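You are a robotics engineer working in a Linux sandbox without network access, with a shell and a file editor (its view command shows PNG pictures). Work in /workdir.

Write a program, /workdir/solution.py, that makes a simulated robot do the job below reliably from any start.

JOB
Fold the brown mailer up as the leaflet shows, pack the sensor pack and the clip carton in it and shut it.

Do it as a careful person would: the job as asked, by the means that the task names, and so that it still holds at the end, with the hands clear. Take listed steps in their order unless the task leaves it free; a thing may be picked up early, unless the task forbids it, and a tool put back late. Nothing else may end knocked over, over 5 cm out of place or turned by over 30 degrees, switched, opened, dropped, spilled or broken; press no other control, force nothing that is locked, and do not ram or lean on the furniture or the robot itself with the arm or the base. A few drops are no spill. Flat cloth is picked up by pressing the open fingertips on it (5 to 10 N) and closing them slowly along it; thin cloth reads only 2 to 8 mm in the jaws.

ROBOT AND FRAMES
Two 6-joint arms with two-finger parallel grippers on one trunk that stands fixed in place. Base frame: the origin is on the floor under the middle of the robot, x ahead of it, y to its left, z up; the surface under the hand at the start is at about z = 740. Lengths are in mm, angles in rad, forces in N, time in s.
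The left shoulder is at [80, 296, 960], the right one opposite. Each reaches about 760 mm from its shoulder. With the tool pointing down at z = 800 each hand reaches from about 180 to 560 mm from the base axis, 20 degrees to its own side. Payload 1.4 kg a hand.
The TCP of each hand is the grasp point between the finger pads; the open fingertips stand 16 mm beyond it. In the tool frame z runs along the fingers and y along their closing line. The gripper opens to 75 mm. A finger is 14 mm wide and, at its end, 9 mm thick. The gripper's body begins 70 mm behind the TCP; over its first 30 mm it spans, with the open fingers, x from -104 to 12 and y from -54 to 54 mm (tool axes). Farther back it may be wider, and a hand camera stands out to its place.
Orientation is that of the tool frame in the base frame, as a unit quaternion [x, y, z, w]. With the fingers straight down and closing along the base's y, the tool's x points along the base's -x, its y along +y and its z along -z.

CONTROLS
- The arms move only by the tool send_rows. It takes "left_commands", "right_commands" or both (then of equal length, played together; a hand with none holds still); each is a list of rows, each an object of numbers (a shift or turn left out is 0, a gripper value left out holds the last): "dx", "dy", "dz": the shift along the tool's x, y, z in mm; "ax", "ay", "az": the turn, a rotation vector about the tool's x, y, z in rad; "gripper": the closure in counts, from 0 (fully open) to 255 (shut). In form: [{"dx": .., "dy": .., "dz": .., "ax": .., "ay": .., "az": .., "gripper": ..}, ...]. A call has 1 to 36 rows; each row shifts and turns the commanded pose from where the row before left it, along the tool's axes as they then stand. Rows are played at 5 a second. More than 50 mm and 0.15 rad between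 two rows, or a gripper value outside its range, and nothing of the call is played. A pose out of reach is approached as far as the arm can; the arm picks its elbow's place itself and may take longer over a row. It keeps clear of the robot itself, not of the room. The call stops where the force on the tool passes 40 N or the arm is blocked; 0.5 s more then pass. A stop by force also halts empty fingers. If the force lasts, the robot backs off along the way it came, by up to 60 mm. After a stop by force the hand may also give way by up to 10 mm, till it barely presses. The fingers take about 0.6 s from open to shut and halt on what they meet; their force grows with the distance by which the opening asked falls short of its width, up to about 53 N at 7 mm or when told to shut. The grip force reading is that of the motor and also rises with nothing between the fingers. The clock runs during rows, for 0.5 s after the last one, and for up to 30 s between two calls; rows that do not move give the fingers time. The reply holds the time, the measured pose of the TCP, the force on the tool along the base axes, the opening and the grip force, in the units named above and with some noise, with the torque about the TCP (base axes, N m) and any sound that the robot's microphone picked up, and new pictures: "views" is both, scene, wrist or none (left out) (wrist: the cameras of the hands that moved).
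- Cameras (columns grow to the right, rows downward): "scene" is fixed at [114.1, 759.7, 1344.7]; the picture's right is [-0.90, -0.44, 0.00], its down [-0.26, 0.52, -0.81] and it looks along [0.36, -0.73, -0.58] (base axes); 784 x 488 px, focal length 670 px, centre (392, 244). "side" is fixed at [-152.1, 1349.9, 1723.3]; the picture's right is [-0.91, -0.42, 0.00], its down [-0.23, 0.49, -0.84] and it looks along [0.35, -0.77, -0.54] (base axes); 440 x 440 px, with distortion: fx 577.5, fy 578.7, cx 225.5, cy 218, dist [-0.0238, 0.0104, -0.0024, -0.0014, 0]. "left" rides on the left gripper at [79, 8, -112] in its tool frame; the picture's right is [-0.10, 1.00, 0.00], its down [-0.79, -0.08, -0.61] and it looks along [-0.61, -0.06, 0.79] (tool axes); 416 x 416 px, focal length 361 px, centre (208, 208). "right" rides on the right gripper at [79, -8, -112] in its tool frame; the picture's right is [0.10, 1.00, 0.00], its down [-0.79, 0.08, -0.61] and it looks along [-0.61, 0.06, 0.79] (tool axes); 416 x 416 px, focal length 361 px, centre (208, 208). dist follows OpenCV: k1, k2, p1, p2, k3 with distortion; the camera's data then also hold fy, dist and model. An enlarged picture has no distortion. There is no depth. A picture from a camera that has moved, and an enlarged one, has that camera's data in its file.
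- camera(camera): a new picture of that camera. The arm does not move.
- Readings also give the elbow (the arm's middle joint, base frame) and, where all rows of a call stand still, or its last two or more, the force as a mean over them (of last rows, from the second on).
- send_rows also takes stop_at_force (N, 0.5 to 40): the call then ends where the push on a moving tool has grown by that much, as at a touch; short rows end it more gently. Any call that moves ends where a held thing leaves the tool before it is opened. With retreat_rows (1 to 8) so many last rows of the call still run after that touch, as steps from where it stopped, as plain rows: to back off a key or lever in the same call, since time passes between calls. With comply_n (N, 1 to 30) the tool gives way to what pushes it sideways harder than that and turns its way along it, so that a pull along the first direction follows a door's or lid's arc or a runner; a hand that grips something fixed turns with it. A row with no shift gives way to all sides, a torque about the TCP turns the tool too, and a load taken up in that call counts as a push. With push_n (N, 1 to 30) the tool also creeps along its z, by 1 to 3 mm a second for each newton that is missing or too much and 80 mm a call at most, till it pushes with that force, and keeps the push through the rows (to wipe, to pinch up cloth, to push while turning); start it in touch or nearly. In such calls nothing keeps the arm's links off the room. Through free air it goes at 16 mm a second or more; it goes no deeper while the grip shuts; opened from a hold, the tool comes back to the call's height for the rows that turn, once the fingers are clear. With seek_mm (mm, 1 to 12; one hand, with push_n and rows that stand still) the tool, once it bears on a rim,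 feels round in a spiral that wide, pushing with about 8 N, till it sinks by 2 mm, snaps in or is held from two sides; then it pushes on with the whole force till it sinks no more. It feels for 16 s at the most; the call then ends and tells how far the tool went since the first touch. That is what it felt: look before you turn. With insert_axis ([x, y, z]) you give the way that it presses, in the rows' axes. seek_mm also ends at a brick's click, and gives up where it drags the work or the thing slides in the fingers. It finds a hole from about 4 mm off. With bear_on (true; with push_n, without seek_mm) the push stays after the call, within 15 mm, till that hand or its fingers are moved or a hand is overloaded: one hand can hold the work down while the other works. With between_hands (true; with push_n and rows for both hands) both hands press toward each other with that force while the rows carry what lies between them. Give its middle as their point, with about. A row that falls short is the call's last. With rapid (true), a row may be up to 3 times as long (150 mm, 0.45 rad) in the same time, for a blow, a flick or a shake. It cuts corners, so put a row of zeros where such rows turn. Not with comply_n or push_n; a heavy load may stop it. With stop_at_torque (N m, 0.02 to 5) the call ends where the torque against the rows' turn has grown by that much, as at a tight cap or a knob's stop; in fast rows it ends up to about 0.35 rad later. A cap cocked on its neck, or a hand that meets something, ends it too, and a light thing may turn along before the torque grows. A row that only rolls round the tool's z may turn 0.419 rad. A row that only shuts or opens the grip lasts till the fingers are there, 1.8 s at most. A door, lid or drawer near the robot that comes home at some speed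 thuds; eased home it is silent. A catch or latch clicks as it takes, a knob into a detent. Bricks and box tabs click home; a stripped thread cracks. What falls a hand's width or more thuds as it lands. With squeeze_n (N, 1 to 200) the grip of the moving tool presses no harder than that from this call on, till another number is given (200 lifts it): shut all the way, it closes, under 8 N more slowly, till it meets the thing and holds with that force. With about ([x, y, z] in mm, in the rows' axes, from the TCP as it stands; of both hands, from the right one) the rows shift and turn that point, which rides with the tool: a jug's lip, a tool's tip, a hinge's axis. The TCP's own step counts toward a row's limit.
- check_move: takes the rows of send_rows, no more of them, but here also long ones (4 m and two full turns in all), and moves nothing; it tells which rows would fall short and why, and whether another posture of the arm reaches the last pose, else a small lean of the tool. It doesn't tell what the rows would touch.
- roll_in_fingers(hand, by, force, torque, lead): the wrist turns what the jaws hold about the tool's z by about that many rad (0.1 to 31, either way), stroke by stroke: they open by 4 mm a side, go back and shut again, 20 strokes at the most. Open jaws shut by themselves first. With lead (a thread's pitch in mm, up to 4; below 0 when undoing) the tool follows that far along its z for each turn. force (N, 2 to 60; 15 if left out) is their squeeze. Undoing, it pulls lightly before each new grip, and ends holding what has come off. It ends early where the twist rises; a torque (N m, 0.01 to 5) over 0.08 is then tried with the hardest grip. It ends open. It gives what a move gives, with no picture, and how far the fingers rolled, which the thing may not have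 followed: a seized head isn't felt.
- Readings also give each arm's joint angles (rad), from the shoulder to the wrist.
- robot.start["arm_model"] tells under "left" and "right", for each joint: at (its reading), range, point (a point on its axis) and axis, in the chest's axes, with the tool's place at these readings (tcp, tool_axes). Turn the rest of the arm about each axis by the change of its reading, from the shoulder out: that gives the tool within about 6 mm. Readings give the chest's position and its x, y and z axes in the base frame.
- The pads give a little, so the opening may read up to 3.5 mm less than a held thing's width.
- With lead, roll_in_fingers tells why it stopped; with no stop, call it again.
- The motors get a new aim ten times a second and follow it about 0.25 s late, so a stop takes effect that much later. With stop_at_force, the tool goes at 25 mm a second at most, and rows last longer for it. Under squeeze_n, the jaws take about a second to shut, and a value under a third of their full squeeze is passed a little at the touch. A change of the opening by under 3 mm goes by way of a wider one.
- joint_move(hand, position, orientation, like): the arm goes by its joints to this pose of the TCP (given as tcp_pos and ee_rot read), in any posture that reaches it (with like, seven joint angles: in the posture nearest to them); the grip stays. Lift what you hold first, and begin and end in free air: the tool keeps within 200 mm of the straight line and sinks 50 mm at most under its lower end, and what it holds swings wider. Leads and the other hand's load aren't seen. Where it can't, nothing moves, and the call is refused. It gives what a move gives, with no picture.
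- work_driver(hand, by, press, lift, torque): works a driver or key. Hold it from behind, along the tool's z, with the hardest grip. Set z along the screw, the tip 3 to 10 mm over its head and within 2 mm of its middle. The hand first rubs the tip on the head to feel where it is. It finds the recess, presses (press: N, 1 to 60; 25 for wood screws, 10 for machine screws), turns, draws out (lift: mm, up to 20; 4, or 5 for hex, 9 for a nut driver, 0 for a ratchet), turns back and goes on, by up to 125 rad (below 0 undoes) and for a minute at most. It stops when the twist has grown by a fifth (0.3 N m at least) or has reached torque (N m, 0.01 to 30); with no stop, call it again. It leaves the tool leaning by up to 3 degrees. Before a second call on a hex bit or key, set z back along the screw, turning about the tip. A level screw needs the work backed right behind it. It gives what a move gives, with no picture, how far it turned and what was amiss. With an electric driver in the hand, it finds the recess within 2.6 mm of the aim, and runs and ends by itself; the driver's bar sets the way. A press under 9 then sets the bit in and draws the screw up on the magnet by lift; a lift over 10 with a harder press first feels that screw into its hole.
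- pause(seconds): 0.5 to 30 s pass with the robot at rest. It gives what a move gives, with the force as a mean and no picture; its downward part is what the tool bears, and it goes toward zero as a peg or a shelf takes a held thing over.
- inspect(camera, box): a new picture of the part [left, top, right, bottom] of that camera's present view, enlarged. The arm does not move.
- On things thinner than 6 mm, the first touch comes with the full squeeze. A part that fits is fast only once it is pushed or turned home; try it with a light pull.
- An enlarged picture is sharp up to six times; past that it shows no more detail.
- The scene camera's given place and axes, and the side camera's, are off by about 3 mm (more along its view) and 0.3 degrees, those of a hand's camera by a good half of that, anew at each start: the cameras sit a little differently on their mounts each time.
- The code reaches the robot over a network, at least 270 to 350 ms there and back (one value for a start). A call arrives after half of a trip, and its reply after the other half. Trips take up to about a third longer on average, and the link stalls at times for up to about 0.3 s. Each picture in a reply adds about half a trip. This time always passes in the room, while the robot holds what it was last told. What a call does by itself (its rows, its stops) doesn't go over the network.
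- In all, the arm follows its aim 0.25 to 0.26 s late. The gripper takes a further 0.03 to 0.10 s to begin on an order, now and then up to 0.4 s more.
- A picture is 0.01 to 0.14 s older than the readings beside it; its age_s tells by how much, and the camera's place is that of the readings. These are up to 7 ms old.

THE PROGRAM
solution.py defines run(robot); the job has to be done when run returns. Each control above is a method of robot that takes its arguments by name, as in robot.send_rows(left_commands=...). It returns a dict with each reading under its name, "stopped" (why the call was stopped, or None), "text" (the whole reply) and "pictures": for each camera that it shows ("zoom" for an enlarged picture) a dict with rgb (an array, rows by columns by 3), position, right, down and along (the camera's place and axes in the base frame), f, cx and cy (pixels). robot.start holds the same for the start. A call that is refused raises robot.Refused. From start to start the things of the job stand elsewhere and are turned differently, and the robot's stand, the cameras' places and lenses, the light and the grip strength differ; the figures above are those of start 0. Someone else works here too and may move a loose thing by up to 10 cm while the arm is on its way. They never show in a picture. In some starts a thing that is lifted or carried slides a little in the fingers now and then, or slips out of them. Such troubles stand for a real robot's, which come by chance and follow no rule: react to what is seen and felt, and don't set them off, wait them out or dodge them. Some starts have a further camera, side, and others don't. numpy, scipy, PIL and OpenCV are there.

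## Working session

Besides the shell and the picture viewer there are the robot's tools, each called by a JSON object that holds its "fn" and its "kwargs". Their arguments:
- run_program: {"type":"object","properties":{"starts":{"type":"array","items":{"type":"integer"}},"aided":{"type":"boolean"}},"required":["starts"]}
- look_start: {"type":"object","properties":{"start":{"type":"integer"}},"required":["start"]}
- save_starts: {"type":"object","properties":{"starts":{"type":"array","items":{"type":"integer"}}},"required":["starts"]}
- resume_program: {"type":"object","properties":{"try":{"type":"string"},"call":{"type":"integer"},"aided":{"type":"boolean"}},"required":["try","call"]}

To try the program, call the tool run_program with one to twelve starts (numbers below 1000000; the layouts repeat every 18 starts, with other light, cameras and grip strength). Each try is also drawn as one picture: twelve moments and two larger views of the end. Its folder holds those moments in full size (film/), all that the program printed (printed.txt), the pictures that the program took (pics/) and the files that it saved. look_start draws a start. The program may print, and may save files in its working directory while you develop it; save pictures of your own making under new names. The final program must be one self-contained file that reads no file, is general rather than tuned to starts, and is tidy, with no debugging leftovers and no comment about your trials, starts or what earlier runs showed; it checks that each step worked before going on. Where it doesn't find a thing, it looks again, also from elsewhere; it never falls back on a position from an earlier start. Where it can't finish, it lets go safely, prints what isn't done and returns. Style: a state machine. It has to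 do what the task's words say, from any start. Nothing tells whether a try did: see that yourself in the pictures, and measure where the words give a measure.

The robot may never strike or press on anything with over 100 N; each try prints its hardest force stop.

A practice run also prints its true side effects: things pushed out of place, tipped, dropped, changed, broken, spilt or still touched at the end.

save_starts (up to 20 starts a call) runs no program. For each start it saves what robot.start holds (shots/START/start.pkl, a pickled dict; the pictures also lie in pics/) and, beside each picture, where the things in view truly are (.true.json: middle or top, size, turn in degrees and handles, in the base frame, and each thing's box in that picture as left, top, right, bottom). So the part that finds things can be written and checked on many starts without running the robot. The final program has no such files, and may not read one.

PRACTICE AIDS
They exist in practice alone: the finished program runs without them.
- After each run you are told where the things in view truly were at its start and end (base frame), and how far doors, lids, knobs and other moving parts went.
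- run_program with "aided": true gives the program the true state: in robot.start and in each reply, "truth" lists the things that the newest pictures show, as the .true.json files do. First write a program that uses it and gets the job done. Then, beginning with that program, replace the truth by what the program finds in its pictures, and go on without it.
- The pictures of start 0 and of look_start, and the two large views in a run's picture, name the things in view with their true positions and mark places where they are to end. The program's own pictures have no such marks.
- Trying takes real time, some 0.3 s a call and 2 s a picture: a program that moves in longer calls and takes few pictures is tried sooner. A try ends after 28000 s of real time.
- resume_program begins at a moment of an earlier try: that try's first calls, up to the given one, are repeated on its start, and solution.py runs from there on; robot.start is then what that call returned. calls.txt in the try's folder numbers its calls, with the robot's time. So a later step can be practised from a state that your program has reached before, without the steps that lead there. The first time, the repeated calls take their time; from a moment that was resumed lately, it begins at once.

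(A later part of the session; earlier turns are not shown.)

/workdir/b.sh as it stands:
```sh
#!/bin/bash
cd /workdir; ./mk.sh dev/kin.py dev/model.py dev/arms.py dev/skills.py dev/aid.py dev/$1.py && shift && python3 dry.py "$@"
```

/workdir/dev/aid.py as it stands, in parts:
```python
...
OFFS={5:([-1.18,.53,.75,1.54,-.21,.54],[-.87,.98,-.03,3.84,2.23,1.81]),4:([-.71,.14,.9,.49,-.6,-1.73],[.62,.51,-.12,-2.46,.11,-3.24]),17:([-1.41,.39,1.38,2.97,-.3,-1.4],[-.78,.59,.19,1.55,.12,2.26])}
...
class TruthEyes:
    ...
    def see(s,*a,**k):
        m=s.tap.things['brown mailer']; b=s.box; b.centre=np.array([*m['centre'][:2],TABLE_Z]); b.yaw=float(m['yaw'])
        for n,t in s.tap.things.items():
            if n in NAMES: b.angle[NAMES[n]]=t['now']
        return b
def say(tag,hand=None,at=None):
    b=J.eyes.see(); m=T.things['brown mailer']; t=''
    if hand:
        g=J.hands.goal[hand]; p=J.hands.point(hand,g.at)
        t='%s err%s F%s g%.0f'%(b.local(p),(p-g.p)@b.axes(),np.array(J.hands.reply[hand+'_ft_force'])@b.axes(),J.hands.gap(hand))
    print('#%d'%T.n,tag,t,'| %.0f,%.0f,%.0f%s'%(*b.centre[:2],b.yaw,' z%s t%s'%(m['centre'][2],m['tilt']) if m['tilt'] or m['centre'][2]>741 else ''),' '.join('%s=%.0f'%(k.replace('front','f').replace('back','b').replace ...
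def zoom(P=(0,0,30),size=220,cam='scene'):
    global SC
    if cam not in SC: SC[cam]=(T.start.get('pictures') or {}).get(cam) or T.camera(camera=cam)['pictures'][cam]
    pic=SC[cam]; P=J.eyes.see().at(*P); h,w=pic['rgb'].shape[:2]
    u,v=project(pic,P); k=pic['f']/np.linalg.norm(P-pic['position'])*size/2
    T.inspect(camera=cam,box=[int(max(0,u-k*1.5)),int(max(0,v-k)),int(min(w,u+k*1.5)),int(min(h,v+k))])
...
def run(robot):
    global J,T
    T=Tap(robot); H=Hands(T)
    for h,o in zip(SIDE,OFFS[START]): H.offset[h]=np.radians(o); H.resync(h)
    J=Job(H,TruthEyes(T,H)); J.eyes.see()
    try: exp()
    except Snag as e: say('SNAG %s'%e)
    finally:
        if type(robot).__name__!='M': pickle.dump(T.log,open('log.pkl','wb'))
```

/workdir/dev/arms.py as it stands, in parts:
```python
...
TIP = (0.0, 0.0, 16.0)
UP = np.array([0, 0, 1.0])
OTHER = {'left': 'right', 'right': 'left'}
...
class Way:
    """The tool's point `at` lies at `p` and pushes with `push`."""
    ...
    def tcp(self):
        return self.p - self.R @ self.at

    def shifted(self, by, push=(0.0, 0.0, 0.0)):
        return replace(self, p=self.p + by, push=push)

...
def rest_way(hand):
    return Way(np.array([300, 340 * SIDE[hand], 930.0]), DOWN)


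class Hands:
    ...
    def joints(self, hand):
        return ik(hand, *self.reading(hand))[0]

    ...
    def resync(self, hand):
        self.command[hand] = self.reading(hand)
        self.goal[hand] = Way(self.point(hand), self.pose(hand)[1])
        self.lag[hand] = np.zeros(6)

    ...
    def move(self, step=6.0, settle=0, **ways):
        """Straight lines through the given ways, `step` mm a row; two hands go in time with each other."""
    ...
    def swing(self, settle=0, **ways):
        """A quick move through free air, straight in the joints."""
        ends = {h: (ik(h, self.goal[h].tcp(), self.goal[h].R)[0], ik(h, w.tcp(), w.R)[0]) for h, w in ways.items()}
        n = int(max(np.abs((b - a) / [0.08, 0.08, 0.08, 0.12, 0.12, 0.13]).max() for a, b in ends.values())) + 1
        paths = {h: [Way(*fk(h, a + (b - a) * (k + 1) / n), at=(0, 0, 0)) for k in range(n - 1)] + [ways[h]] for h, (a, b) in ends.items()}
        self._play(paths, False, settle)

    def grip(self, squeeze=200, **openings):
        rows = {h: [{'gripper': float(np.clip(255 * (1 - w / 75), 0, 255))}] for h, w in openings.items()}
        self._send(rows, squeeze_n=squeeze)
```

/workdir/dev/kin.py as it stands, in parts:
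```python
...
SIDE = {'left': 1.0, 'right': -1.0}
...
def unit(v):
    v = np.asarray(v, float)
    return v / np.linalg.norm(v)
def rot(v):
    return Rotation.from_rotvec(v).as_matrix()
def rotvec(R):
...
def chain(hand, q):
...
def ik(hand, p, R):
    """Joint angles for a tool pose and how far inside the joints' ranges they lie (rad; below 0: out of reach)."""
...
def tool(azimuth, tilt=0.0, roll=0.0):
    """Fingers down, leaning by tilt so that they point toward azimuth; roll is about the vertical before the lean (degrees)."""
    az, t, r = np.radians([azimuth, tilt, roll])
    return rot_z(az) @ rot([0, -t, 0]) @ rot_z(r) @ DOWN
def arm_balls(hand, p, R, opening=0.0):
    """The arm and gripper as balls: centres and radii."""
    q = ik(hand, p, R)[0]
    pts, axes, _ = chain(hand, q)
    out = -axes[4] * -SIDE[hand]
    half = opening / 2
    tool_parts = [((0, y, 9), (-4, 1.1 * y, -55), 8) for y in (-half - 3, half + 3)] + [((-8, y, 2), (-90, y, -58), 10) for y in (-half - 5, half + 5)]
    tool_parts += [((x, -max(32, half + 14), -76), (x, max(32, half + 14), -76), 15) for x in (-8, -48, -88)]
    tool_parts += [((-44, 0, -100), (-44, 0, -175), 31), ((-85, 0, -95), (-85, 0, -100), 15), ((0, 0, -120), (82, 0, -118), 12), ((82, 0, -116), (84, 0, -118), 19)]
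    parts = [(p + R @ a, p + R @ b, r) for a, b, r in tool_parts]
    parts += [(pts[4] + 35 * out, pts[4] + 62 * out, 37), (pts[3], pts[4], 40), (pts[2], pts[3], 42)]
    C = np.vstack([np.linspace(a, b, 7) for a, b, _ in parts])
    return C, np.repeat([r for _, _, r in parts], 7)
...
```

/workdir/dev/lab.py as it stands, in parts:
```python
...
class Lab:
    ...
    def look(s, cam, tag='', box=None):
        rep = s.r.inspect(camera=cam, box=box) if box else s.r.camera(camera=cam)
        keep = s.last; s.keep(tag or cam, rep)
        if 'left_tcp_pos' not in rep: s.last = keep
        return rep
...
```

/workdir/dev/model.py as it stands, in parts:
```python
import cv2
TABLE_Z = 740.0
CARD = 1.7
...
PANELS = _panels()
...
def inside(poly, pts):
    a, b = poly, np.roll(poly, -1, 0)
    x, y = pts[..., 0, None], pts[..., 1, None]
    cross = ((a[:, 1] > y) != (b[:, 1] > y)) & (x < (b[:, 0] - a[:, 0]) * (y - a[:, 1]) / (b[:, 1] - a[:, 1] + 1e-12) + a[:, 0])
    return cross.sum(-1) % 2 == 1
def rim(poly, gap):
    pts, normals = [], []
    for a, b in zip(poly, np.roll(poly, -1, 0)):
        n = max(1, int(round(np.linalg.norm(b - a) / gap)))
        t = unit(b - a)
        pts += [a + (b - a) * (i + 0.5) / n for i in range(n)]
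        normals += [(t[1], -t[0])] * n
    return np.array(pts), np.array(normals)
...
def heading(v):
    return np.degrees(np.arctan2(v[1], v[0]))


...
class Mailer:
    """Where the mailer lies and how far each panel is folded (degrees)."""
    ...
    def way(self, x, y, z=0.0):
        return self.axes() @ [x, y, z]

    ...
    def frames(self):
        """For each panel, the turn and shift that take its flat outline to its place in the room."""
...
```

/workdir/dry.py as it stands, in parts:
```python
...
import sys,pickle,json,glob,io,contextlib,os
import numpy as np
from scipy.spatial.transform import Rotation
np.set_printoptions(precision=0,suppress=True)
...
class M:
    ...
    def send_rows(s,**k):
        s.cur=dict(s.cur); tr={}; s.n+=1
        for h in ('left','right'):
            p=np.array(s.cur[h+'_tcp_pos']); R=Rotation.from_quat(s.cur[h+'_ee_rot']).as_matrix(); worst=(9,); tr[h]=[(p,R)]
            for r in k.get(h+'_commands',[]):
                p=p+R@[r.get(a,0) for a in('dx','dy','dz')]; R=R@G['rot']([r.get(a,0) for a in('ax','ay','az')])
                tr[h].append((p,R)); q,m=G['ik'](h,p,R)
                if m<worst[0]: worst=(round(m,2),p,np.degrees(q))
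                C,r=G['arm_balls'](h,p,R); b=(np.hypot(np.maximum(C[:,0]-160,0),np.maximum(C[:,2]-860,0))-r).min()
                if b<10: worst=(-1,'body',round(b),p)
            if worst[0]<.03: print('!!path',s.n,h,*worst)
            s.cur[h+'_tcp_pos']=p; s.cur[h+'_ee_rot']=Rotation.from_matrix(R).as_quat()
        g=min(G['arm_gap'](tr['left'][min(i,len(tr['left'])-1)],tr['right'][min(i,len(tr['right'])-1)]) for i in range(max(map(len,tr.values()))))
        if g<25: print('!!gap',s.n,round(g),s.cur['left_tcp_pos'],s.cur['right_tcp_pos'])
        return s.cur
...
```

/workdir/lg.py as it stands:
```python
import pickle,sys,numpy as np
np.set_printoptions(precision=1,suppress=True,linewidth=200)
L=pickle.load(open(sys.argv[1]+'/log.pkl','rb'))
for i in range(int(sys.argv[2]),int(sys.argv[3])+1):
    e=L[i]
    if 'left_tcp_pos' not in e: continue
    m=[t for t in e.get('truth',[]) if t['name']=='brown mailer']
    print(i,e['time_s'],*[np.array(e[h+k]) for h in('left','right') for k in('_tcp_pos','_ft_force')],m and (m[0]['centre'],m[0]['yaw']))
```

```bash
cd /workdir
python3 - <<'E'
s=open('/workdir/dev/kin.py').read()
s=s[:s.index('def arm_balls')]
s=s.replace("""def rot(v):
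    return Rotation.from_rotvec(v).as_matrix()""","""def rot(v):
    return cv2.Rodrigues(np.array(v, float))[0]""").replace("import numpy as np","import cv2\nimport numpy as np")
s+='''@lru_cache
def tool_balls(opening):
    half = opening / 2
    parts = [((0, y, 8), (-4, y + 10 * np.sign(y), -55), 7.5) for y in (-half - 3, half + 3)]
    parts += [((-8, y, 0), (-90, y + 8 * np.sign(y), -58), 8) for y in (-half - 4, half + 4)]
    parts += [((x, -max(32, half + 3), -78), (x, max(32, half + 3), -78), 15) for x in (-6, -48, -88)]
    parts += [((-44, 0, -100), (-44, 0, -175), 31), ((-85, 0, -95), (-85, 0, -100), 15), ((0, 0, -120), (82, 0, -118), 12), ((82, 0, -116), (84, 0, -118), 19)]
    return np.vstack([np.linspace(a, b, 7) for a, b, _ in parts]), np.repeat([r for _, _, r in parts], 7)
def arm_balls(hand, p, R, opening=0.0):
    """The gripper and the arm behind it as balls: centres and radii."""
    pts, axes, _ = chain(hand, ik(hand, p, R)[0])
    out = axes[4] * SIDE[hand]
    links = [np.linspace(a, b, 7) for a, b in ((pts[4] + 35 * out, pts[4] + 62 * out), (pts[3], pts[4]), (pts[2], pts[3]))]
    C, r = tool_balls(opening)
    return np.vstack([p + C @ R.T] + links), np.r_[r, np.repeat([45, 50, 45], 7)]
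def ball_gap(a, b):
    return (cdist(a[0], b[0]) - a[1][:, None] - b[1]).min()
def arm_gap(left, right):
    return ball_gap(arm_balls('left', *left), arm_balls('right', *right))
'''
s=s.replace("from scipy.spatial.transform import Rotation","from functools import lru_cache\nfrom scipy.spatial.distance import cdist\nfrom scipy.spatial.transform import Rotation")
open('/workdir/dev/kin.py','w').write(s)
E
sed -i "s/if g<25:/if g<10:/" dry.py
cat >> dev/model.py <<'E'

    def folded(self, **angles):
        other = Mailer(self.centre, self.yaw)
        other.angle = {**self.angle, **angles}
        return other

    def cloud(self, skip=()):
        """Points all over the raised parts of the card."""
        pts = np.vstack([t + PANEL_POINTS[name] @ R.T for name, (R, t) in self.frames().items() if name not in skip])
        return pts[pts[:, 2] > TABLE_Z + 4]


def panel_points(outline, gap=10.0):
    grid = np.stack(np.meshgrid(*[np.arange(a + gap / 2, b, gap) for a, b in zip(outline.min(0), outline.max(0))]), -1).reshape(-1, 2)
    pts = np.vstack([rim(outline, 0.7 * gap)[0], grid[inside(outline, grid)]])
    return np.c_[pts, np.ones(len(pts))]


PANEL_POINTS = {name: panel_points(panel[3]) for name, panel in PANELS.items()}
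E
cat > dev/skills.py <<'E'


PLATFORM = (165.0, 865.0)
LEAFLET_X = 585.0


def room(hand, way, opening=0.0, card=None, other=()):
    """How much room (mm) a pose leaves to the joints' ends, the robot, the table, the card and the other arm."""
    margin = 250 * ik(hand, way.tcp(), way.R)[1]
    if margin < 0:
        return margin - 100
    C, r = arm_balls(hand, way.tcp(), way.R, opening)
    clear = np.linalg.norm(C - way.tcp() - way.R @ TIP, axis=1) > 42 + opening / 5
    gaps = [margin, (np.hypot(np.maximum(C[:, 0] - PLATFORM[0], 0), np.maximum(C[:, 2] - PLATFORM[1], 0)) - r).min(),
            2 * (C[:, 2] - r - TABLE_Z)[clear].min(), (LEAFLET_X + 0.3 * (C[:, 2] - TABLE_Z) - C[:, 0] - r).min() + 10]
    if card is not None and len(card):
        gaps.append(1.5 * (cdist(C[clear], card).min(1) - r[clear]).min())
    return min(gaps + [ball_gap((C, r), balls) - 5 for balls in other])


def best(options, score):
    """The option with the highest score, and that score."""
    return max(((option, score(option)) for option in options), key=lambda pair: pair[1])


def leading_corner(R, direction):
    """The corner of the shut fingertips that leads when they move in this direction."""
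    return (0.0, 9.0 * np.sign(R[:, 1] @ direction), 16.0)


def sole(R):
    """The lowest point of the shut fingertips."""
    return (-7.0 * np.tanh(10 * R[2, 0]), -9.0 * np.tanh(10 * R[2, 1]), 16.0)


@dataclass
class Flap:
    """A panel on a level hinge: a point on the hinge, the way that it points when flat, and its length."""
    hinge: np.ndarray
    out: np.ndarray
    length: float

    def along(self, angle):
        return np.cos(np.radians(angle)) * self.out + np.sin(np.radians(angle)) * UP

    def finger(self, angle, radius, tilt, roll, push=(0.0, 0.0, 0.0)):
        R = tool(heading(-self.out), tilt, roll)
        return Way(self.hinge + radius * self.along(angle), R, push, leading_corner(R, -self.out))


class Job:
    def __init__(self, hands, eyes):
        self.hands, self.eyes = hands, eyes

    def rest(self, *hands):
        self.hands.swing(**{h: rest_way(h) for h in hands or SIDE})

    def touch_down(self, hand, way, force, height=70):
        """Sets the fingertips down from above and keeps them pressed."""
        self.hands.swing(**{hand: way.shifted(height * UP)})
        self.hands.move(20, **{hand: way.shifted(18 * UP)})
        self.hands.move(5, settle=1, **{hand: [way, way.shifted(0, -force * UP)]})

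    def rise(self, hand, by=70):
        goal = self.hands.goal[hand]
        self.hands.move(6, **{hand: [goal.shifted(0), goal.shifted(10 * UP)]})
        self.hands.move(25, **{hand: goal.shifted(by * UP)})

    def holding_way(self, hand, points, work, card=None):
        """The roomiest way to press on one of these points while the other hand goes through `work`."""
        other = [arm_balls(OTHER[hand], w.tcp(), w.R) for w in work]
        turns = [tool(azimuth, tilt, roll) for azimuth in range(-150, 151, 25) for tilt in (15, 30, 45) for roll in (-90, -45, 45, 90)]
        return best((Way(p, R, at=sole(R)) for p in points for R in turns), lambda w: min(40, room(hand, w, 0, card, other)) + 10 * -w.R[2, 2])

    def pry(self, hand, flap, roll, to=52):
        """Raises the edge of a flat flap by friction, while the other hand holds the blank."""
        def at(angle, radius, down=0.0, inward=0.0):
            return flap.finger(angle, radius, -8, roll, -down * UP - inward * flap.out)
        self.touch_down(hand, at(0, flap.length + 14), 2.5, 50)
        self.hands.move(3, settle=1, **{hand: [at(0, flap.length, 2.5, 2), at(0, flap.length, 2.5, 5)]})
        say('edge', hand)
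        self.hands.move(3, **{hand: [at(0, flap.length, 0, 3.5)] + [at(a, flap.length, 0, 3) for a in np.linspace(0, to, 7)[1:]]})
        say('pried', hand)
        self.hands.move(10, **{hand: self.hands.goal[hand].shifted(50 * flap.out)})
E
cat > dev/x1.py <<'E'
START=17
def exp():
    H=J.hands; H.grip(left=0,right=0); J.rest()
    b=J.eyes.see()
    f=Flap(b.at(-40,-53.5),b.way(0,-1),58)
    work=lambda roll:[f.finger(0,70,-8,roll),f.finger(52,58,-8,roll),f.finger(8,75,35,roll),f.finger(170,45,35,roll)]
    roll,sc=best((90,-90),lambda r:min(room('left',w) for w in work(r)))
    hold,sh=J.holding_way('right',[b.at(-40,y,2) for y in (35,45)],work(roll)); print(roll,sc,sh,hold.R[:,2])
    J.touch_down('right',hold,12); say('hold','right')
    J.pry('left',f,roll); say('rel')
    H.move(10,left=f.finger(25,95,35,roll)); H.move(5,left=f.finger(11,72,35,roll)); say('low','left')
    H.move(4,left=[f.finger(16,48,35,roll)]); say('under','left')
    H.move(4,left=[f.finger(a,42,35,roll) for a in (30,45,60,75,90)]); say('90','left'); zoom()
    for top in (120,150,178):
        H.move(5,settle=2,left=[f.finger(a,44,35,roll) for a in np.linspace(top-60,top,5)]); say(top,'left')
        if top==178: H.move(5,settle=2,left=H.goal['left'].shifted(8*UP,-5*UP)); say('press','left'); zoom()
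        H.move(8,settle=2,left=[f.finger(a,44,35,roll) for a in np.linspace(top,top/2-20,5)]); say('rel')
    H.move(15,left=f.finger(60,110,35,roll)); J.rise('right'); J.rest(); say('end'); zoom()
E
./b.sh x1 17
```

```text
dry ok
```

{"fn": "run_program", "kwargs": {"starts": [17], "aided": true}}

```text
start 17: the program ran to its end; ended at 77 s after 29 calls; force stops 0; side effects: none; picture: runs/021_start17/film.png
truly, at the start (base frame, mm): brown mailer middle [387.0, 68.0, 741.0], turned -149.0 degrees; sensor pack middle [382.0, 270.0, 748.0], turned -12.0 degrees; brown mailer inside top [389.0, 65.0, 742.0], turned -149.0 degrees; clip carton middle [284.0, -147.0, 748.0], turned -23.0 degrees; brown mailer front wall middle [344.0, 138.0, 741.0], turned to 0.0 degrees (shut 90.0, open 0.0); brown mailer right inner wall middle [236.0, -24.0, 741.0], turned to 0.0 degrees (shut 90.0, open 0.0); brown mailer right wall top middle [262.0, -8.0, 741.0], turned to 0.0 degrees (shut 90.0, open 0.0); brown mailer right front ear middle [254.0, 82.0, 741.0], turned to -0.0 degrees (shut 90.0, open 0.0); brown mailer right back ear middle [338.0, -56.0, 741.0], turned to 0.0 degrees (shut 90.0, open 0.0); brown mailer right outer wall middle [289.0, 8.0, 741.0], turned to -0.0 degrees (shut 90.0, open 0.0); brown mailer left front ear middle [436.0, 193.0, 741.0], turned to -0.0 degrees (shut 90.0, open 0.0); brown mailer right lid wing middle [389.0, -125.0, 741.0], turned to 0.0 degrees (shut 90.0, open 0.0); brown mailer back wall middle [430.0, -2.0, 741.0], turned to -0.0 degrees (shut 90.0, open 0.0); brown mailer left outer wall middle [485.0, 128.0, 741.0], turned to -0.0 degrees (shut 90.0, open 0.0); brown mailer lid middle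 [472.0, -72.0, 741.0], turned to -0.0 degrees (shut 90.0, open 0.0); brown mailer left wall top middle [512.0, 144.0, 741.0], turned to 0.0 degrees (shut 90.0, open 0.0)
truly, at the end (base frame, mm): brown mailer middle [387.0, 68.0, 741.0], turned -149.0 degrees; sensor pack middle [382.0, 270.0, 748.0], turned -12.0 degrees; brown mailer inside top [389.0, 65.0, 742.0], turned -149.0 degrees; clip carton middle [284.0, -147.0, 748.0], turned -23.0 degrees; brown mailer left front ear middle [436.0, 193.0, 741.0], turned to 0.0 degrees (shut 90.0, open 0.0); brown mailer front wall middle [344.0, 138.0, 741.0], turned to -0.0 degrees (shut 90.0, open 0.0); brown mailer right lid wing middle [389.0, -124.0, 741.0], turned to 0.0 degrees (shut 90.0, open 0.0); brown mailer right front ear middle [254.0, 82.0, 741.0], turned to 0.0 degrees (shut 90.0, open 0.0); brown mailer left outer wall middle [485.0, 128.0, 741.0], turned to 0.0 degrees (shut 90.0, open 0.0); brown mailer left wall top middle [512.0, 144.0, 741.0], turned to -0.0 degrees (shut 90.0, open 0.0); brown mailer right back ear middle [338.0, -56.0, 741.0], turned to 0.0 degrees (shut 90.0, open 0.0); brown mailer tuck flap middle [513.0, -138.0, 741.0], turned to 0.0 degrees (shut 90.0, open 0.0); brown mailer left inner wall middle [538.0, 160.0, 741.0], turned to -0.0 degrees (shut 90.0, open 0.0); brown mailer lid middle [472.0, -72.0, 741.0], turned to -0.0 degrees (shut 90.0, open 0.0); brown mailer right inner wall middle [236.0, -24.0, 741.0], turned to -0.0 degrees (shut 90.0, open 0.0); brown mailer right wall top middle [262.0, -8.0, 741.0], turned to -0.0 degrees (shut 90.0, open 0.0)
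truly, parts that move: brown mailer front wall turns from 90 (shut) to 0 (open) degrees: 0 at the start, 0 to 0 on the way, -0 at the end; brown mailer right inner wall turns from 90 (shut) to 0 (open) degrees: 0 at the start, 0 to 0 on the way, -0 at the end; brown mailer right wall top turns from 90 (shut) to 0 (open) degrees: 0 at the start, 0 to 0 on the way, -0 at the end; brown mailer right front ear turns from 90 (shut) to 0 (open) degrees: -0 at the start, -0 to -0 on the way, 0 at the end; brown mailer right back ear turns from 90 (shut) to 0 (open) degrees: 0 at the start, 0 to 0 on the way, 0 at the end; brown mailer right outer wall turns from 90 (shut) to 0 (open) degrees: -0 at the start, -0 to -0 on the way, 0 at the end; brown mailer left front ear turns from 90 (shut) to 0 (open) degrees: -0 at the start, -0 to -0 on the way, 0 at the end; brown mailer right lid wing turns from 90 (shut) to 0 (open) degrees: 0 at the start, 0 to 0 on the way, 0 at the end
90 39.543018780779676 48.22017845422576 [ 0.1  0.5 -0.9]
#5 hold [-35.6  47.1  -5.9] err[ 4.4  2.1 -7.9] F[-0.4  1.5 12.1] g0 | 387,68,-149 
#9 edge [-49.7 -81.4  -1.6] err[-9.7 30.1 -1.6] F[-0.4 -0.5 -1. ] g0 | 387,68,-149 
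#10 pried [-46.1 -65.9  49.8] err[-6.1 23.3  4.1] F[ 1.8 -1.4 -0.9] g0 | 387,68,-149 
#11 rel  | 387,68,-149 
#13 low [ -40.3 -124.6   13.4] err[-0.3 -0.4 -0.3] F[ 0.4 -0.9  0.5] g0 | 387,68,-149 
#14 under [-41.4 -98.6  13.1] err[-1.4  1.  -0.2] F[0.4 0.  0.6] g0 | 387,68,-149 
#15 90 [-38.7 -54.   41. ] err[ 1.3 -0.5 -1. ] F[ 1.7 -1.8  0.2] g0 | 387,68,-149 
#17 120 [-40.5 -31.3  38. ] err[-0.5  0.2 -0.1] F[ 0.4 -0.3  1.2] g0 | 387,68,-149 
#18 rel  | 387,68,-149 
#19 150 [-40.2 -16.1  22.7] err[-0.2 -0.7  0.7] F[-0.1 -0.3  0.1] g0 | 387,68,-149 
#20 rel  | 387,68,-149 
#21 178 [-40.2 -11.7   6.4] err[-0.2 -2.1  4.9] F[ 1.2 -2.8  3.8] g0 | 387,68,-149 
#22 press [-41.4 -12.8   6.3] err[-1.4 -3.3 -3.3] F[-0.6  0.   2.1] g0 | 387,68,-149 
#24 rel  | 387,68,-149 
#28 end  | 387,68,-149
```

```bash
cd /workdir && cat dev/fit0.py an2.py an3.py; cat dev/e2.py 2>/dev/null | head -30; ls dev
```

```text
from scipy.optimize import least_squares
def find_edges(w, uv, nrm, reach):
    t = np.arange(-reach - 3, reach + 3.01, 0.5)
    prof = sample(w, uv[:, None] + t[None, :, None] * nrm[:, None])
    a, b = prof[:, :-12], prof[:, 12:]
    g = prof[:, 4:-8] - prof[:, 8:-4]
    ok = (a > 0.12) & (b < -0.02) & np.isfinite(g)
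    g = np.where(ok, g, 0) * (1 - 0.3 * (t[6:-6] / reach) ** 2)
    k = g.argmax(1); i = np.arange(len(k))
    wgt = np.where(np.abs(np.arange(g.shape[1]) - k[:, None]) <= 3, np.maximum(g - 0.5 * g[i, k][:, None], 0), 0)
    return (wgt * t[6:-6]).sum(1) / (wgt.sum(1) + 1e-9), g[i, k] > 0.08
def fit_cam(pic, c, Rm, reaches=(40, 25, 12, 6, 3, 3)):
    w = warmth(pic['rgb']); P, N = flat_rim(3)
    for sl in SLOTS:
        p, n = rim(sl, 3); P = np.vstack([P, p]); N = np.vstack([N, n])
    P3 = np.c_[P, np.full(len(P), 1.0)] @ Rm.T + c; N3 = np.c_[N, 0 * N[:, 0]] @ Rm.T
    T3 = np.cross([0, 0, 1], N3)
    c0, R0 = cam_pose(pic); x = np.zeros(6)
    pose = lambda x: (c0 + x[:3], rot(x[3:] / 57.3) @ R0)
    for reach in reaches:
        uv = project(pic, P3, pose(x)); t = project(pic, P3 + T3, pose(x)) - uv
        n = np.c_[t[:, 1], -t[:, 0]]; n /= np.linalg.norm(n, axis=1)[:, None] + 1e-9
        n *= np.sign(((project(pic, P3 + N3, pose(x)) - uv) * n).sum(1))[:, None]
        d, ok = find_edges(w, uv, n, reach)
        tgt = uv + d[:, None] * n
        f = lambda x: np.r_[((project(pic, P3[ok], pose(x)) - tgt[ok]) * n[ok]).sum(1), x[:3] / 20, x[3:] / 5]
        r = least_squares(f, x, loss='cauchy', f_scale=max(.5, reach / 5)); x = r.x
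    cov = np.linalg.inv(r.jac.T @ r.jac)
    return pose(x), x, ok.sum(), np.median(np.abs(r.fun)), np.sqrt(np.diag(cov)), uv, ok
import pickle,sys
for f in ['kin','model','fit0']: exec(open(f'dev/{f}.py').read())
exec(open('dev/fit0.py').read().replace('np.sqrt(np.diag(cov))','r.jac.T@r.jac'))
out={}
for s in [5,4,17]:
    log=pickle.load(open(f'runs/004_start{s}/log.pkl','rb'))
    t={x['name']:x for x in log[0]['truth']}; c=np.array(t['brown mailer']['centre']); c[2]=740
    Rm=rot_z(np.radians(t['brown mailer']['yaw']))
    D=[]; prev=log[0]
    for e in log:
        if e['tag']=='v':
            (cam,pic),=e['pictures'].items()
            pose,x,n,res,H,uv,ok=fit_cam(pic,c,Rm)
            q=lambda e:ik(cam,np.array(e[cam+'_tcp_pos']),Rotation.from_quat(e[cam+'_ee_rot']).as_matrix())[0]
            D.append(dict(h=cam,q=np.delete(e[cam+'_joint angles'],2),qp=np.delete(prev[cam+'_joint angles'],2),qc=ik(cam,*e['cmd'][cam])[0],read=cam_pose(pic),pose=pose,x=x,n=n,res=res,H=H,tcp=np.array(e[cam+'_tcp_pos']),quat=e[cam+'_ee_rot']))
        if 'left_tcp_pos' in e: prev=e
    out[s]=(c,D)
pickle.dump(out,open('v/cal.pkl','wb'))
import pickle,sys
for f in ['kin','model','fit0']: exec(open(f'dev/{f}.py').read())
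np.set_printoptions(precision=2, suppress=True, linewidth=200)
out=pickle.load(open('v/cal.pkl','rb'))
MASS=np.array([0,1.47,.98,.47,.4,.7])
def gravity(h,q):
    pts,ax,R=chain(h,q); com=np.array([pts[0],(pts[1]+pts[2])/2,(pts[2]+pts[3])/2,(pts[3]+pts[4])/2,pts[5],pts[6]+R@[-40,0,-90]])
    return np.array([ax[j]@np.cross((com[j:]-pts[j])/1000,np.outer(MASS[j:],[0,0,-9.81])).sum(0) for j in range(6)])
for s,(c,D) in out.items():
  for h in SIDE:
    E=[d for d in D if d['h']==h and d['n']>80 and d['res']<.3]
    for d in E:
        pts,ax,R=chain(h,d['q']); cp=d['read'][0]
        d['J']=np.vstack([np.cross(ax,cp-pts[:6]).T/57.3,ax.T]); d['g']=gravity(h,d['q'])
        d['M']=np.block([[R,0*R],[0*R,R]]); d['B']=np.array([[1,0,0,0,0,0],[0,1,0,0,0,0],[*np.cross([0,0,1],cp-c)/57.3,0,0,1]]).T
        d['W']=np.linalg.cholesky(d['H']).T
        d['T']=np.hstack([np.eye(3),np.cross(np.eye(3),d['tcp']-cp).T/57.3])
    print(s,h,len(E),'fk err',np.mean([fk(h,d['q'])[0]-d['tcp'] for d in E],0))
    for name,feat in [('off',lambda d:[]),('+grav',lambda d:[d['g']]),('+dir',lambda d:[np.sign(d['q']-d['qp'])]),('+grav+dir',lambda d:[d['g'],np.sign(d['q']-d['qp'])]),('+grav+sg',lambda d:[d['g'],np.tanh(d['g']*10)]),('+grav+gain',lambda d:[d['g'],d['q']-np.mean([e['q'] for e in E],0)])]:
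        A=[np.hstack([d['J'],d['M'],d['B']]+[d['J']*f for f in feat(d)]) for d in E]
        n=A[0].shape[1]; pri=np.r_[[1/3]*6,[1/2]*3,[1/.2]*3,2,2,5,[1]*(n-15)]*.3
        x=np.linalg.lstsq(np.vstack([d['W']@a for a,d in zip(A,E)]+[np.diag(pri)]),np.concatenate([d['W']@d['x'] for d in E]+[np.zeros(n)]),rcond=None)[0]
        chi=np.mean([np.sum((d['W']@(a@x-d['x']))**2) for a,d in zip(A,E)])
        r=np.array([d['T']@(a@x-d['x']) for a,d in zip(A,E)])
        print('  ',name,'chi %.0f'%chi,'tcp',np.median(np.abs(r),0)*1.48,'|',x[:6],x[6:12],x[15:])
def exp(L):
    rng=np.random.default_rng(1)
    c,Rm=L.frame(); mid=c+Rm@[0,40,0]
    park={h:([230,420*SIDE[h],980],tool(0)) for h in SIDE}
    L.go('park',quiet=True,**park); L.look('scene')
    for h in SIDE:
        n=0
        while n<26:
            p=mid+np.r_[rng.uniform(-130,130,2),rng.uniform(60,190)]
            az=np.degrees(np.arctan2(p[1]-300*SIDE[h],p[0]-60))
            R=tool(az+rng.uniform(-50,50),rng.uniform(-10,55),rng.uniform(-90,90))
            cam=p+R@[79,0,-112]; look=R@unit([-.5,0,.86])
            if look[2]>-.45 or cam[2]<850: continue
            hit=cam+look*(740-cam[2])/look[2]
            if ik(h,p,R)[1]<.15 or np.linalg.norm(hit-mid)>140 or p[0]<270 or p[0]>520 or (p+R@[-104,0,-70])[2]<800: continue
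            n+=1
            L.go('v',views='wrist',hold=1,quiet=True,**{h:(p,R)})
        L.go('park',quiet=True,**{h:park[h]})
aid.py
arms.py
e1.py
e2.py
e3.py
e4.py
e5.py
e6.py
e7.py
fit0.py
kin.py
lab.py
model.py
skills.py
x1.py
```

```bash
cd /workdir && cat > dev/x2.py <<'E'
START=0
def exp():
    H=J.hands; H.grip(left=0,right=0); J.rest(); rng=np.random.default_rng(5)
    b=J.eyes.see(); mid=b.at(0,40); D=[]
    for s_,o in OFFS.items():
        if abs(b.yaw-{5:-70,4:-53,17:-149}[s_])<2:
            for h,v in zip(SIDE,o): H.offset[h]=np.radians(v); H.resync(h)
    def snap(h,kind,F):
        r=T.send_rows(**{h+'_commands':[{'dx':0.}]*2},views='wrist'); H.reply=r
        D.append(dict(h=h,kind=kind,F=F,pic=r['pictures'][h],q=H.joints(h),qc=ik(h,*H.command[h])[0],force=r[h+'_ft_force'],off=H.offset[h]))
    for h in SIDE:
        n=0
        while n<40:
            touch=n%2
            p=b.at(*rng.uniform([-70,-90],[70,200]),2) if touch else mid+np.r_[rng.uniform(-150,150,2),rng.uniform(30,160)]
            R=tool(rng.uniform(-180,180),rng.uniform(0,55),rng.uniform(-180,180)); w=Way(p,R,at=sole(R))
            cam=w.tcp()+R@[79,0,-112]; look=R@unit([-.5,0,.86])
            if look[2]>-.35 or cam[2]<810: continue
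            hit=cam+look*(740-cam[2])/look[2]
            if np.linalg.norm(hit-mid)>170 or p[0]<290 or min(room(h,w.shifted(z*UP)) for z in (0,70))<25: continue
            n+=1
            H.swing(**{h:w.shifted(70*UP if touch else max(0,830-p[2])*UP)})
            if touch:
                H.move(20,**{h:w.shifted(18*UP)})
                for F in (5,14):
                    H.move(6,**{h:[w,w.shifted(0,-F*UP)] if F==5 else w.shifted(0,-F*UP)}); snap(h,'touch',F)
                J.rise(h,90)
            else:
                H.move(15,**{h:w}); snap(h,'free',0); H.move(30,**{h:w.shifted(max(0,830-p[2])*UP)})
        J.rest(h)
    if type(T.r).__name__!='M': pickle.dump((b.centre,b.yaw,D),open('cal.pkl','wb'))
E
sed -i 's/zip(SIDE,OFFS\[START\])/zip(SIDE,OFFS.get(START,[]))/' dev/aid.py
sed -i "s/        return s.cur\n    def inspect/XX/" dry.py; ./b.sh x2 17
```

```text
dry ok
```

{"fn": "run_program", "kwargs": {"starts": [4,5,17], "aided": true}}

```text
start 4: the program ran to its end; ended at 984 s after 488 calls; force stops 0; side effects: none; picture: runs/022_start4/film.png
truly, at the start (base frame, mm): brown mailer middle [412.0, 8.0, 741.0], turned -53.0 degrees; sensor pack middle [380.0, 341.0, 748.0], turned -115.0 degrees; brown mailer inside top [415.0, 10.0, 742.0], turned -53.0 degrees; clip carton middle [348.0, -199.0, 748.0], turned 160.0 degrees; brown mailer left wall top middle [323.0, 124.0, 741.0], turned to 0.0 degrees (shut 90.0, open 0.0); brown mailer left inner wall middle [304.0, 149.0, 741.0], turned to 0.0 degrees (shut 90.0, open 0.0); brown mailer left outer wall middle [342.0, 99.0, 741.0], turned to -0.0 degrees (shut 90.0, open 0.0); brown mailer front wall middle [346.0, -42.0, 741.0], turned to 0.0 degrees (shut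 90.0, open 0.0); brown mailer left front ear middle [283.0, 44.0, 741.0], turned to -0.0 degrees (shut 90.0, open 0.0); brown mailer left back ear middle [411.0, 142.0, 741.0], turned to 0.0 degrees (shut 90.0, open 0.0); brown mailer right front ear middle [412.0, -126.0, 741.0], turned to -0.0 degrees (shut 90.0, open 0.0); brown mailer left lid wing middle [483.0, 187.0, 741.0], turned to 0.0 degrees (shut 90.0, open 0.0); brown mailer back wall middle [477.0, 58.0, 741.0], turned to -0.0 degrees (shut 90.0, open 0.0); brown mailer right outer wall middle [481.0, -84.0, 741.0], turned to -0.0 degrees (shut 90.0, open 0.0); brown mailer lid middle [542.0, 107.0, 741.0], turned to -0.0 degrees (shut 90.0, open 0.0); brown mailer right wall top middle [500.0, -109.0, 741.0], turned to 0.0 degrees (shut 90.0, open 0.0)
truly, at the end (base frame, mm): brown mailer middle [414.0, 9.0, 741.0], turned -53.0 degrees; sensor pack middle [380.0, 341.0, 748.0], turned -115.0 degrees; brown mailer inside top [417.0, 11.0, 742.0], turned -53.0 degrees; clip carton middle [348.0, -199.0, 748.0], turned 160.0 degrees; brown mailer left inner wall middle [307.0, 150.0, 741.0], turned to -0.0 degrees (shut 90.0, open 0.0); brown mailer right front ear middle [414.0, -125.0, 741.0], turned to 0.0 degrees (shut 90.0, open 0.0); brown mailer left wall top middle [326.0, 125.0, 741.0], turned to -0.0 degrees (shut 90.0, open 0.0); brown mailer left back ear middle [414.0, 143.0, 741.0], turned to 0.2 degrees (shut 90.0, open 0.0); brown mailer left lid wing middle [486.0, 187.0, 741.0], turned to 0.3 degrees (shut 90.0, open 0.0); brown mailer left outer wall middle [345.0, 100.0, 741.0], turned to 0.0 degrees (shut 90.0, open 0.0); brown mailer right inner wall middle [521.0, -132.0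, 741.0], turned to -0.0 degrees (shut 90.0, open 0.0); brown mailer right wall top middle [502.0, -108.0, 741.0], turned to -0.0 degrees (shut 90.0, open 0.0); brown mailer front wall middle [349.0, -41.0, 741.0], turned to 0.0 degrees (shut 90.0, open 0.0); brown mailer right outer wall middle [483.0, -83.0, 741.0], turned to 0.0 degrees (shut 90.0, open 0.0); brown mailer left front ear middle [285.0, 45.0, 741.0], turned to 0.0 degrees (shut 90.0, open 0.0); brown mailer back wall middle [480.0, 59.0, 741.0], turned to -0.0 degrees (shut 90.0, open 0.0)
truly, parts that move: brown mailer left wall top turns from 90 (shut) to 0 (open) degrees: 0 at the start, 0 to 0 on the way, -0 at the end; brown mailer left inner wall turns from 90 (shut) to 0 (open) degrees: 0 at the start, 0 to 0 on the way, -0 at the end; brown mailer left outer wall turns from 90 (shut) to 0 (open) degrees: -0 at the start, -0 to -0 on the way, 0 at the end; brown mailer front wall turns from 90 (shut) to 0 (open) degrees: 0 at the start, 0 to 0.1 on the way, 0 at the end; brown mailer left front ear turns from 90 (shut) to 0 (open) degrees: -0 at the start, -0 to -0 on the way, 0 at the end; brown mailer left back ear turns from 90 (shut) to 0 (open) degrees: 0 at the start, 0 to 0.2 on the way, 0.2 at the end; brown mailer right front ear turns from 90 (shut) to 0 (open) degrees: -0 at the start, -0 to -0 on the way, 0 at the end; brown mailer left lid wing turns from 90 (shut) to 0 (open) degrees: 0 at the start, 0 to 0.3 on the way, 0.3 at the end

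start 5: the program ran to its end; ended at 827 s after 411 calls; force stops 0; side effects: none; picture: runs/022_start5/film.png
truly, at the start (base frame, mm): brown mailer middle [372.0, -50.0, 741.0], turned -70.0 degrees; sensor pack middle [329.0, 347.0, 748.0], turned -22.0 degrees; brown mailer inside top [375.0, -49.0, 742.0], turned -70.0 degrees; clip carton middle [328.0, -361.0, 748.0], turned -117.0 degrees; brown mailer left inner wall middle [310.0, 116.0, 741.0], turned to 0.0 degrees (shut 90.0, open 0.0); brown mailer left wall top middle [321.0, 87.0, 741.0], turned to 0.0 degrees (shut 90.0, open 0.0); brown mailer right front ear middle [333.0, -178.0, 741.0], turned to -0.0 degrees (shut 90.0, open 0.0); brown mailer left outer wall middle [332.0, 58.0, 741.0], turned to -0.0 degrees (shut 90.0, open 0.0); brown mailer right outer wall middle [411.0, -158.0, 741.0], turned to -0.0 degrees (shut 90.0, open 0.0); brown mailer right wall top middle [422.0, -187.0, 741.0], turned to 0.0 degrees (shut 90.0, open 0.0); brown mailer right inner wall middle [433.0, -216.0, 741.0], turned to 0.0 degrees (shut 90.0, open 0.0); brown mailer left back ear middle [410.0, 78.0, 741.0], turned to 0.0 degrees (shut 90.0, open 0.0); brown mailer left front ear middle [259.0, 22.0, 741.0], turned to -0.0 degrees (shut 90.0, open 0.0); brown mailer front wall middle [294.0, -79.0, 741.0], turned to 0.0 degrees (shut 90.0, open 0.0); brown mailer right back ear middle [484.0, -122.0, 741.0], turned to 0.0 degrees (shut 90.0, open 0.0); brown mailer left lid wing middle [492.0, 100.0, 741.0], turned to 0.0 degrees (shut 90.0, open 0.0)
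truly, at the end (base frame, mm): brown mailer middle [372.0, -50.0, 741.0], turned -70.0 degrees; sensor pack middle [329.0, 347.0, 748.0], turned -22.0 degrees; brown mailer inside top [376.0, -49.0, 742.0], turned -70.0 degrees; clip carton middle [328.0, -361.0, 748.0], turned -117.0 degrees; brown mailer left lid wing middle [493.0, 100.0, 741.0], turned to 0.3 degrees (shut 90.0, open 0.0); brown mailer lid middle [526.0, 7.0, 741.0], turned to 0.0 degrees (shut 90.0, open 0.0); brown mailer back wall middle [449.0, -21.0, 741.0], turned to -0.1 degrees (shut 90.0, open 0.0); brown mailer left back ear middle [411.0, 78.0, 741.0], turned to 0.2 degrees (shut 90.0, open 0.0); brown mailer tuck flap middle [599.0, 34.0, 741.0], turned to 0.1 degrees (shut 90.0, open 0.0); brown mailer left outer wall middle [332.0, 58.0, 741.0], turned to 0.0 degrees (shut 90.0, open 0.0); brown mailer right lid wing middle [561.0, -86.0, 741.0], turned to 0.4 degrees (shut 90.0, open 0.0); brown mailer left wall top middle [321.0, 87.0, 741.0], turned to -0.0 degrees (shut 90.0, open 0.0); brown mailer right back ear middle [485.0, -122.0, 741.0], turned to 0.2 degrees (shut 90.0, open 0.0); brown mailer left inner wall middle [311.0, 116.0, 741.0], turned to -0.0 degrees (shut 90.0, open 0.0); brown mailer right outer wall middle [412.0, -158.0, 741.0], turned to 0.0 degrees (shut 90.0, open 0.0); brown mailer left front ear middle [259.0, 22.0, 741.0], turned to 0.0 degrees (shut 90.0, open 0.0)
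truly, parts that move: brown mailer left inner wall turns from 90 (shut) to 0 (open) degrees: 0 at the start, 0 to 0 on the way, -0 at the end; brown mailer left wall top turns from 90 (shut) to 0 (open) degrees: 0 at the start, 0 to 0 on the way, -0 at the end; brown mailer right front ear turns from 90 (shut) to 0 (open) degrees: -0 at the start, -0 to -0 on the way, 0 at the end; brown mailer left outer wall turns from 90 (shut) to 0 (open) degrees: -0 at the start, -0 to -0 on the way, 0 at the end; brown mailer right outer wall turns from 90 (shut) to 0 (open) degrees: -0 at the start, -0 to -0 on the way, 0 at the end; brown mailer right wall top turns from 90 (shut) to 0 (open) degrees: 0 at the start, 0 to 0 on the way, -0 at the end; brown mailer right inner wall turns from 90 (shut) to 0 (open) degrees: 0 at the start, 0 to 0 on the way, -0 at the end; brown mailer left back ear turns from 90 (shut) to 0 (open) degrees: 0 at the start, 0 to 0.2 on the way, 0.2 at the end
#411 SNAG the arm was stopped: stopped in row 4 (right hand): the arm was blocked (hand on something outside); the commanded pose is now the measured one  | 372,-50,-70

start 17: the program ran to its end; ended at 949 s after 484 calls; force stops 0; side effects: none; picture: runs/022_start17/film.png
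truly, at the start (base frame, mm): brown mailer middle [387.0, 68.0, 741.0], turned -149.0 degrees; sensor pack middle [382.0, 270.0, 748.0], turned -12.0 degrees; brown mailer inside top [389.0, 65.0, 742.0], turned -149.0 degrees; clip carton middle [284.0, -147.0, 748.0], turned -23.0 degrees; brown mailer front wall middle [344.0, 138.0, 741.0], turned to 0.0 degrees (shut 90.0, open 0.0); brown mailer right inner wall middle [236.0, -24.0, 741.0], turned to 0.0 degrees (shut 90.0, open 0.0); brown mailer right wall top middle [262.0, -8.0, 741.0], turned to 0.0 degrees (shut 90.0, open 0.0); brown mailer right front ear middle [254.0, 82.0, 741.0], turned to -0.0 degrees (shut 90.0, open 0.0); brown mailer right back ear middle [338.0, -56.0, 741.0], turned to 0.0 degrees (shut 90.0, open 0.0); brown mailer right outer wall middle [289.0, 8.0, 741.0], turned to -0.0 degrees (shut 90.0, open 0.0); brown mailer left front ear middle [436.0, 193.0, 741.0], turned to -0.0 degrees (shut 90.0, open 0.0); brown mailer right lid wing middle [389.0, -125.0, 741.0], turned to 0.0 degrees (shut 90.0, open 0.0); brown mailer back wall middle [430.0, -2.0, 741.0], turned to -0.0 degrees (shut 90.0, open 0.0); brown mailer left outer wall middle [485.0, 128.0, 741.0], turned to -0.0 degrees (shut 90.0, open 0.0); brown mailer lid middle [472.0, -72.0, 741.0], turned to -0.0 degrees (shut 90.0, open 0.0); brown mailer left wall top middle [512.0, 144.0, 741.0], turned to 0.0 degrees (shut 90.0, open 0.0)
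truly, at the end (base frame, mm): brown mailer middle [388.0, 69.0, 741.0], turned -149.0 degrees; sensor pack middle [382.0, 270.0, 748.0], turned -12.0 degrees; brown mailer inside top [390.0, 65.0, 742.0], turned -149.0 degrees; clip carton middle [284.0, -147.0, 748.0], turned -23.0 degrees; brown mailer left front ear middle [437.0, 194.0, 741.0], turned to 0.0 degrees (shut 90.0, open 0.0); brown mailer front wall middle [345.0, 139.0, 741.0], turned to 0.0 degrees (shut 90.0, open 0.0); brown mailer right lid wing middle [390.0, -124.0, 741.0], turned to 0.3 degrees (shut 90.0, open 0.0); brown mailer right front ear middle [255.0, 82.0, 741.0], turned to 0.0 degrees (shut 90.0, open 0.0); brown mailer left outer wall middle [486.0, 129.0, 741.0], turned to 0.0 degrees (shut 90.0, open 0.0); brown mailer left wall top middle [513.0, 145.0, 741.0], turned to -0.0 degrees (shut 90.0, open 0.0); brown mailer left inner wall middle [539.0, 161.0, 741.0], turned to -0.0 degrees (shut 90.0, open 0.0); brown mailer right back ear middle [339.0, -56.0, 741.0], turned to 0.2 degrees (shut 90.0, open 0.0); brown mailer tuck flap middle [515.0, -138.0, 741.0], turned to 0.1 degrees (shut 90.0, open 0.0); brown mailer lid middle [474.0, -71.0, 741.0], turned to 0.0 degrees (shut 90.0, open 0.0); brown mailer right inner wall middle [237.0, -24.0, 741.0], turned to -0.0 degrees (shut 90.0, open 0.0); brown mailer right outer wall middle [290.0, 9.0, 741.0], turned to 0.1 degrees (shut 90.0, open 0.0)
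truly, parts that move: brown mailer front wall turns from 90 (shut) to 0 (open) degrees: 0 at the start, 0 to 0.1 on the way, 0 at the end; brown mailer right inner wall turns from 90 (shut) to 0 (open) degrees: 0 at the start, 0 to 0 on the way, -0 at the end; brown mailer right wall top turns from 90 (shut) to 0 (open) degrees: 0 at the start, 0 to 0 on the way, -0 at the end; brown mailer right front ear turns from 90 (shut) to 0 (open) degrees: -0 at the start, -0 to -0 on the way, 0 at the end; brown mailer right back ear turns from 90 (shut) to 0 (open) degrees: 0 at the start, 0 to 0.2 on the way, 0.2 at the end; brown mailer right outer wall turns from 90 (shut) to 0 (open) degrees: -0 at the start, -0 to 0.1 on the way, 0.1 at the end; brown mailer left front ear turns from 90 (shut) to 0 (open) degrees: -0 at the start, -0 to -0 on the way, 0 at the end; brown mailer right lid wing turns from 90 (shut) to 0 (open) degrees: 0 at the start, 0 to 0.3 on the way, 0.3 at the end
```

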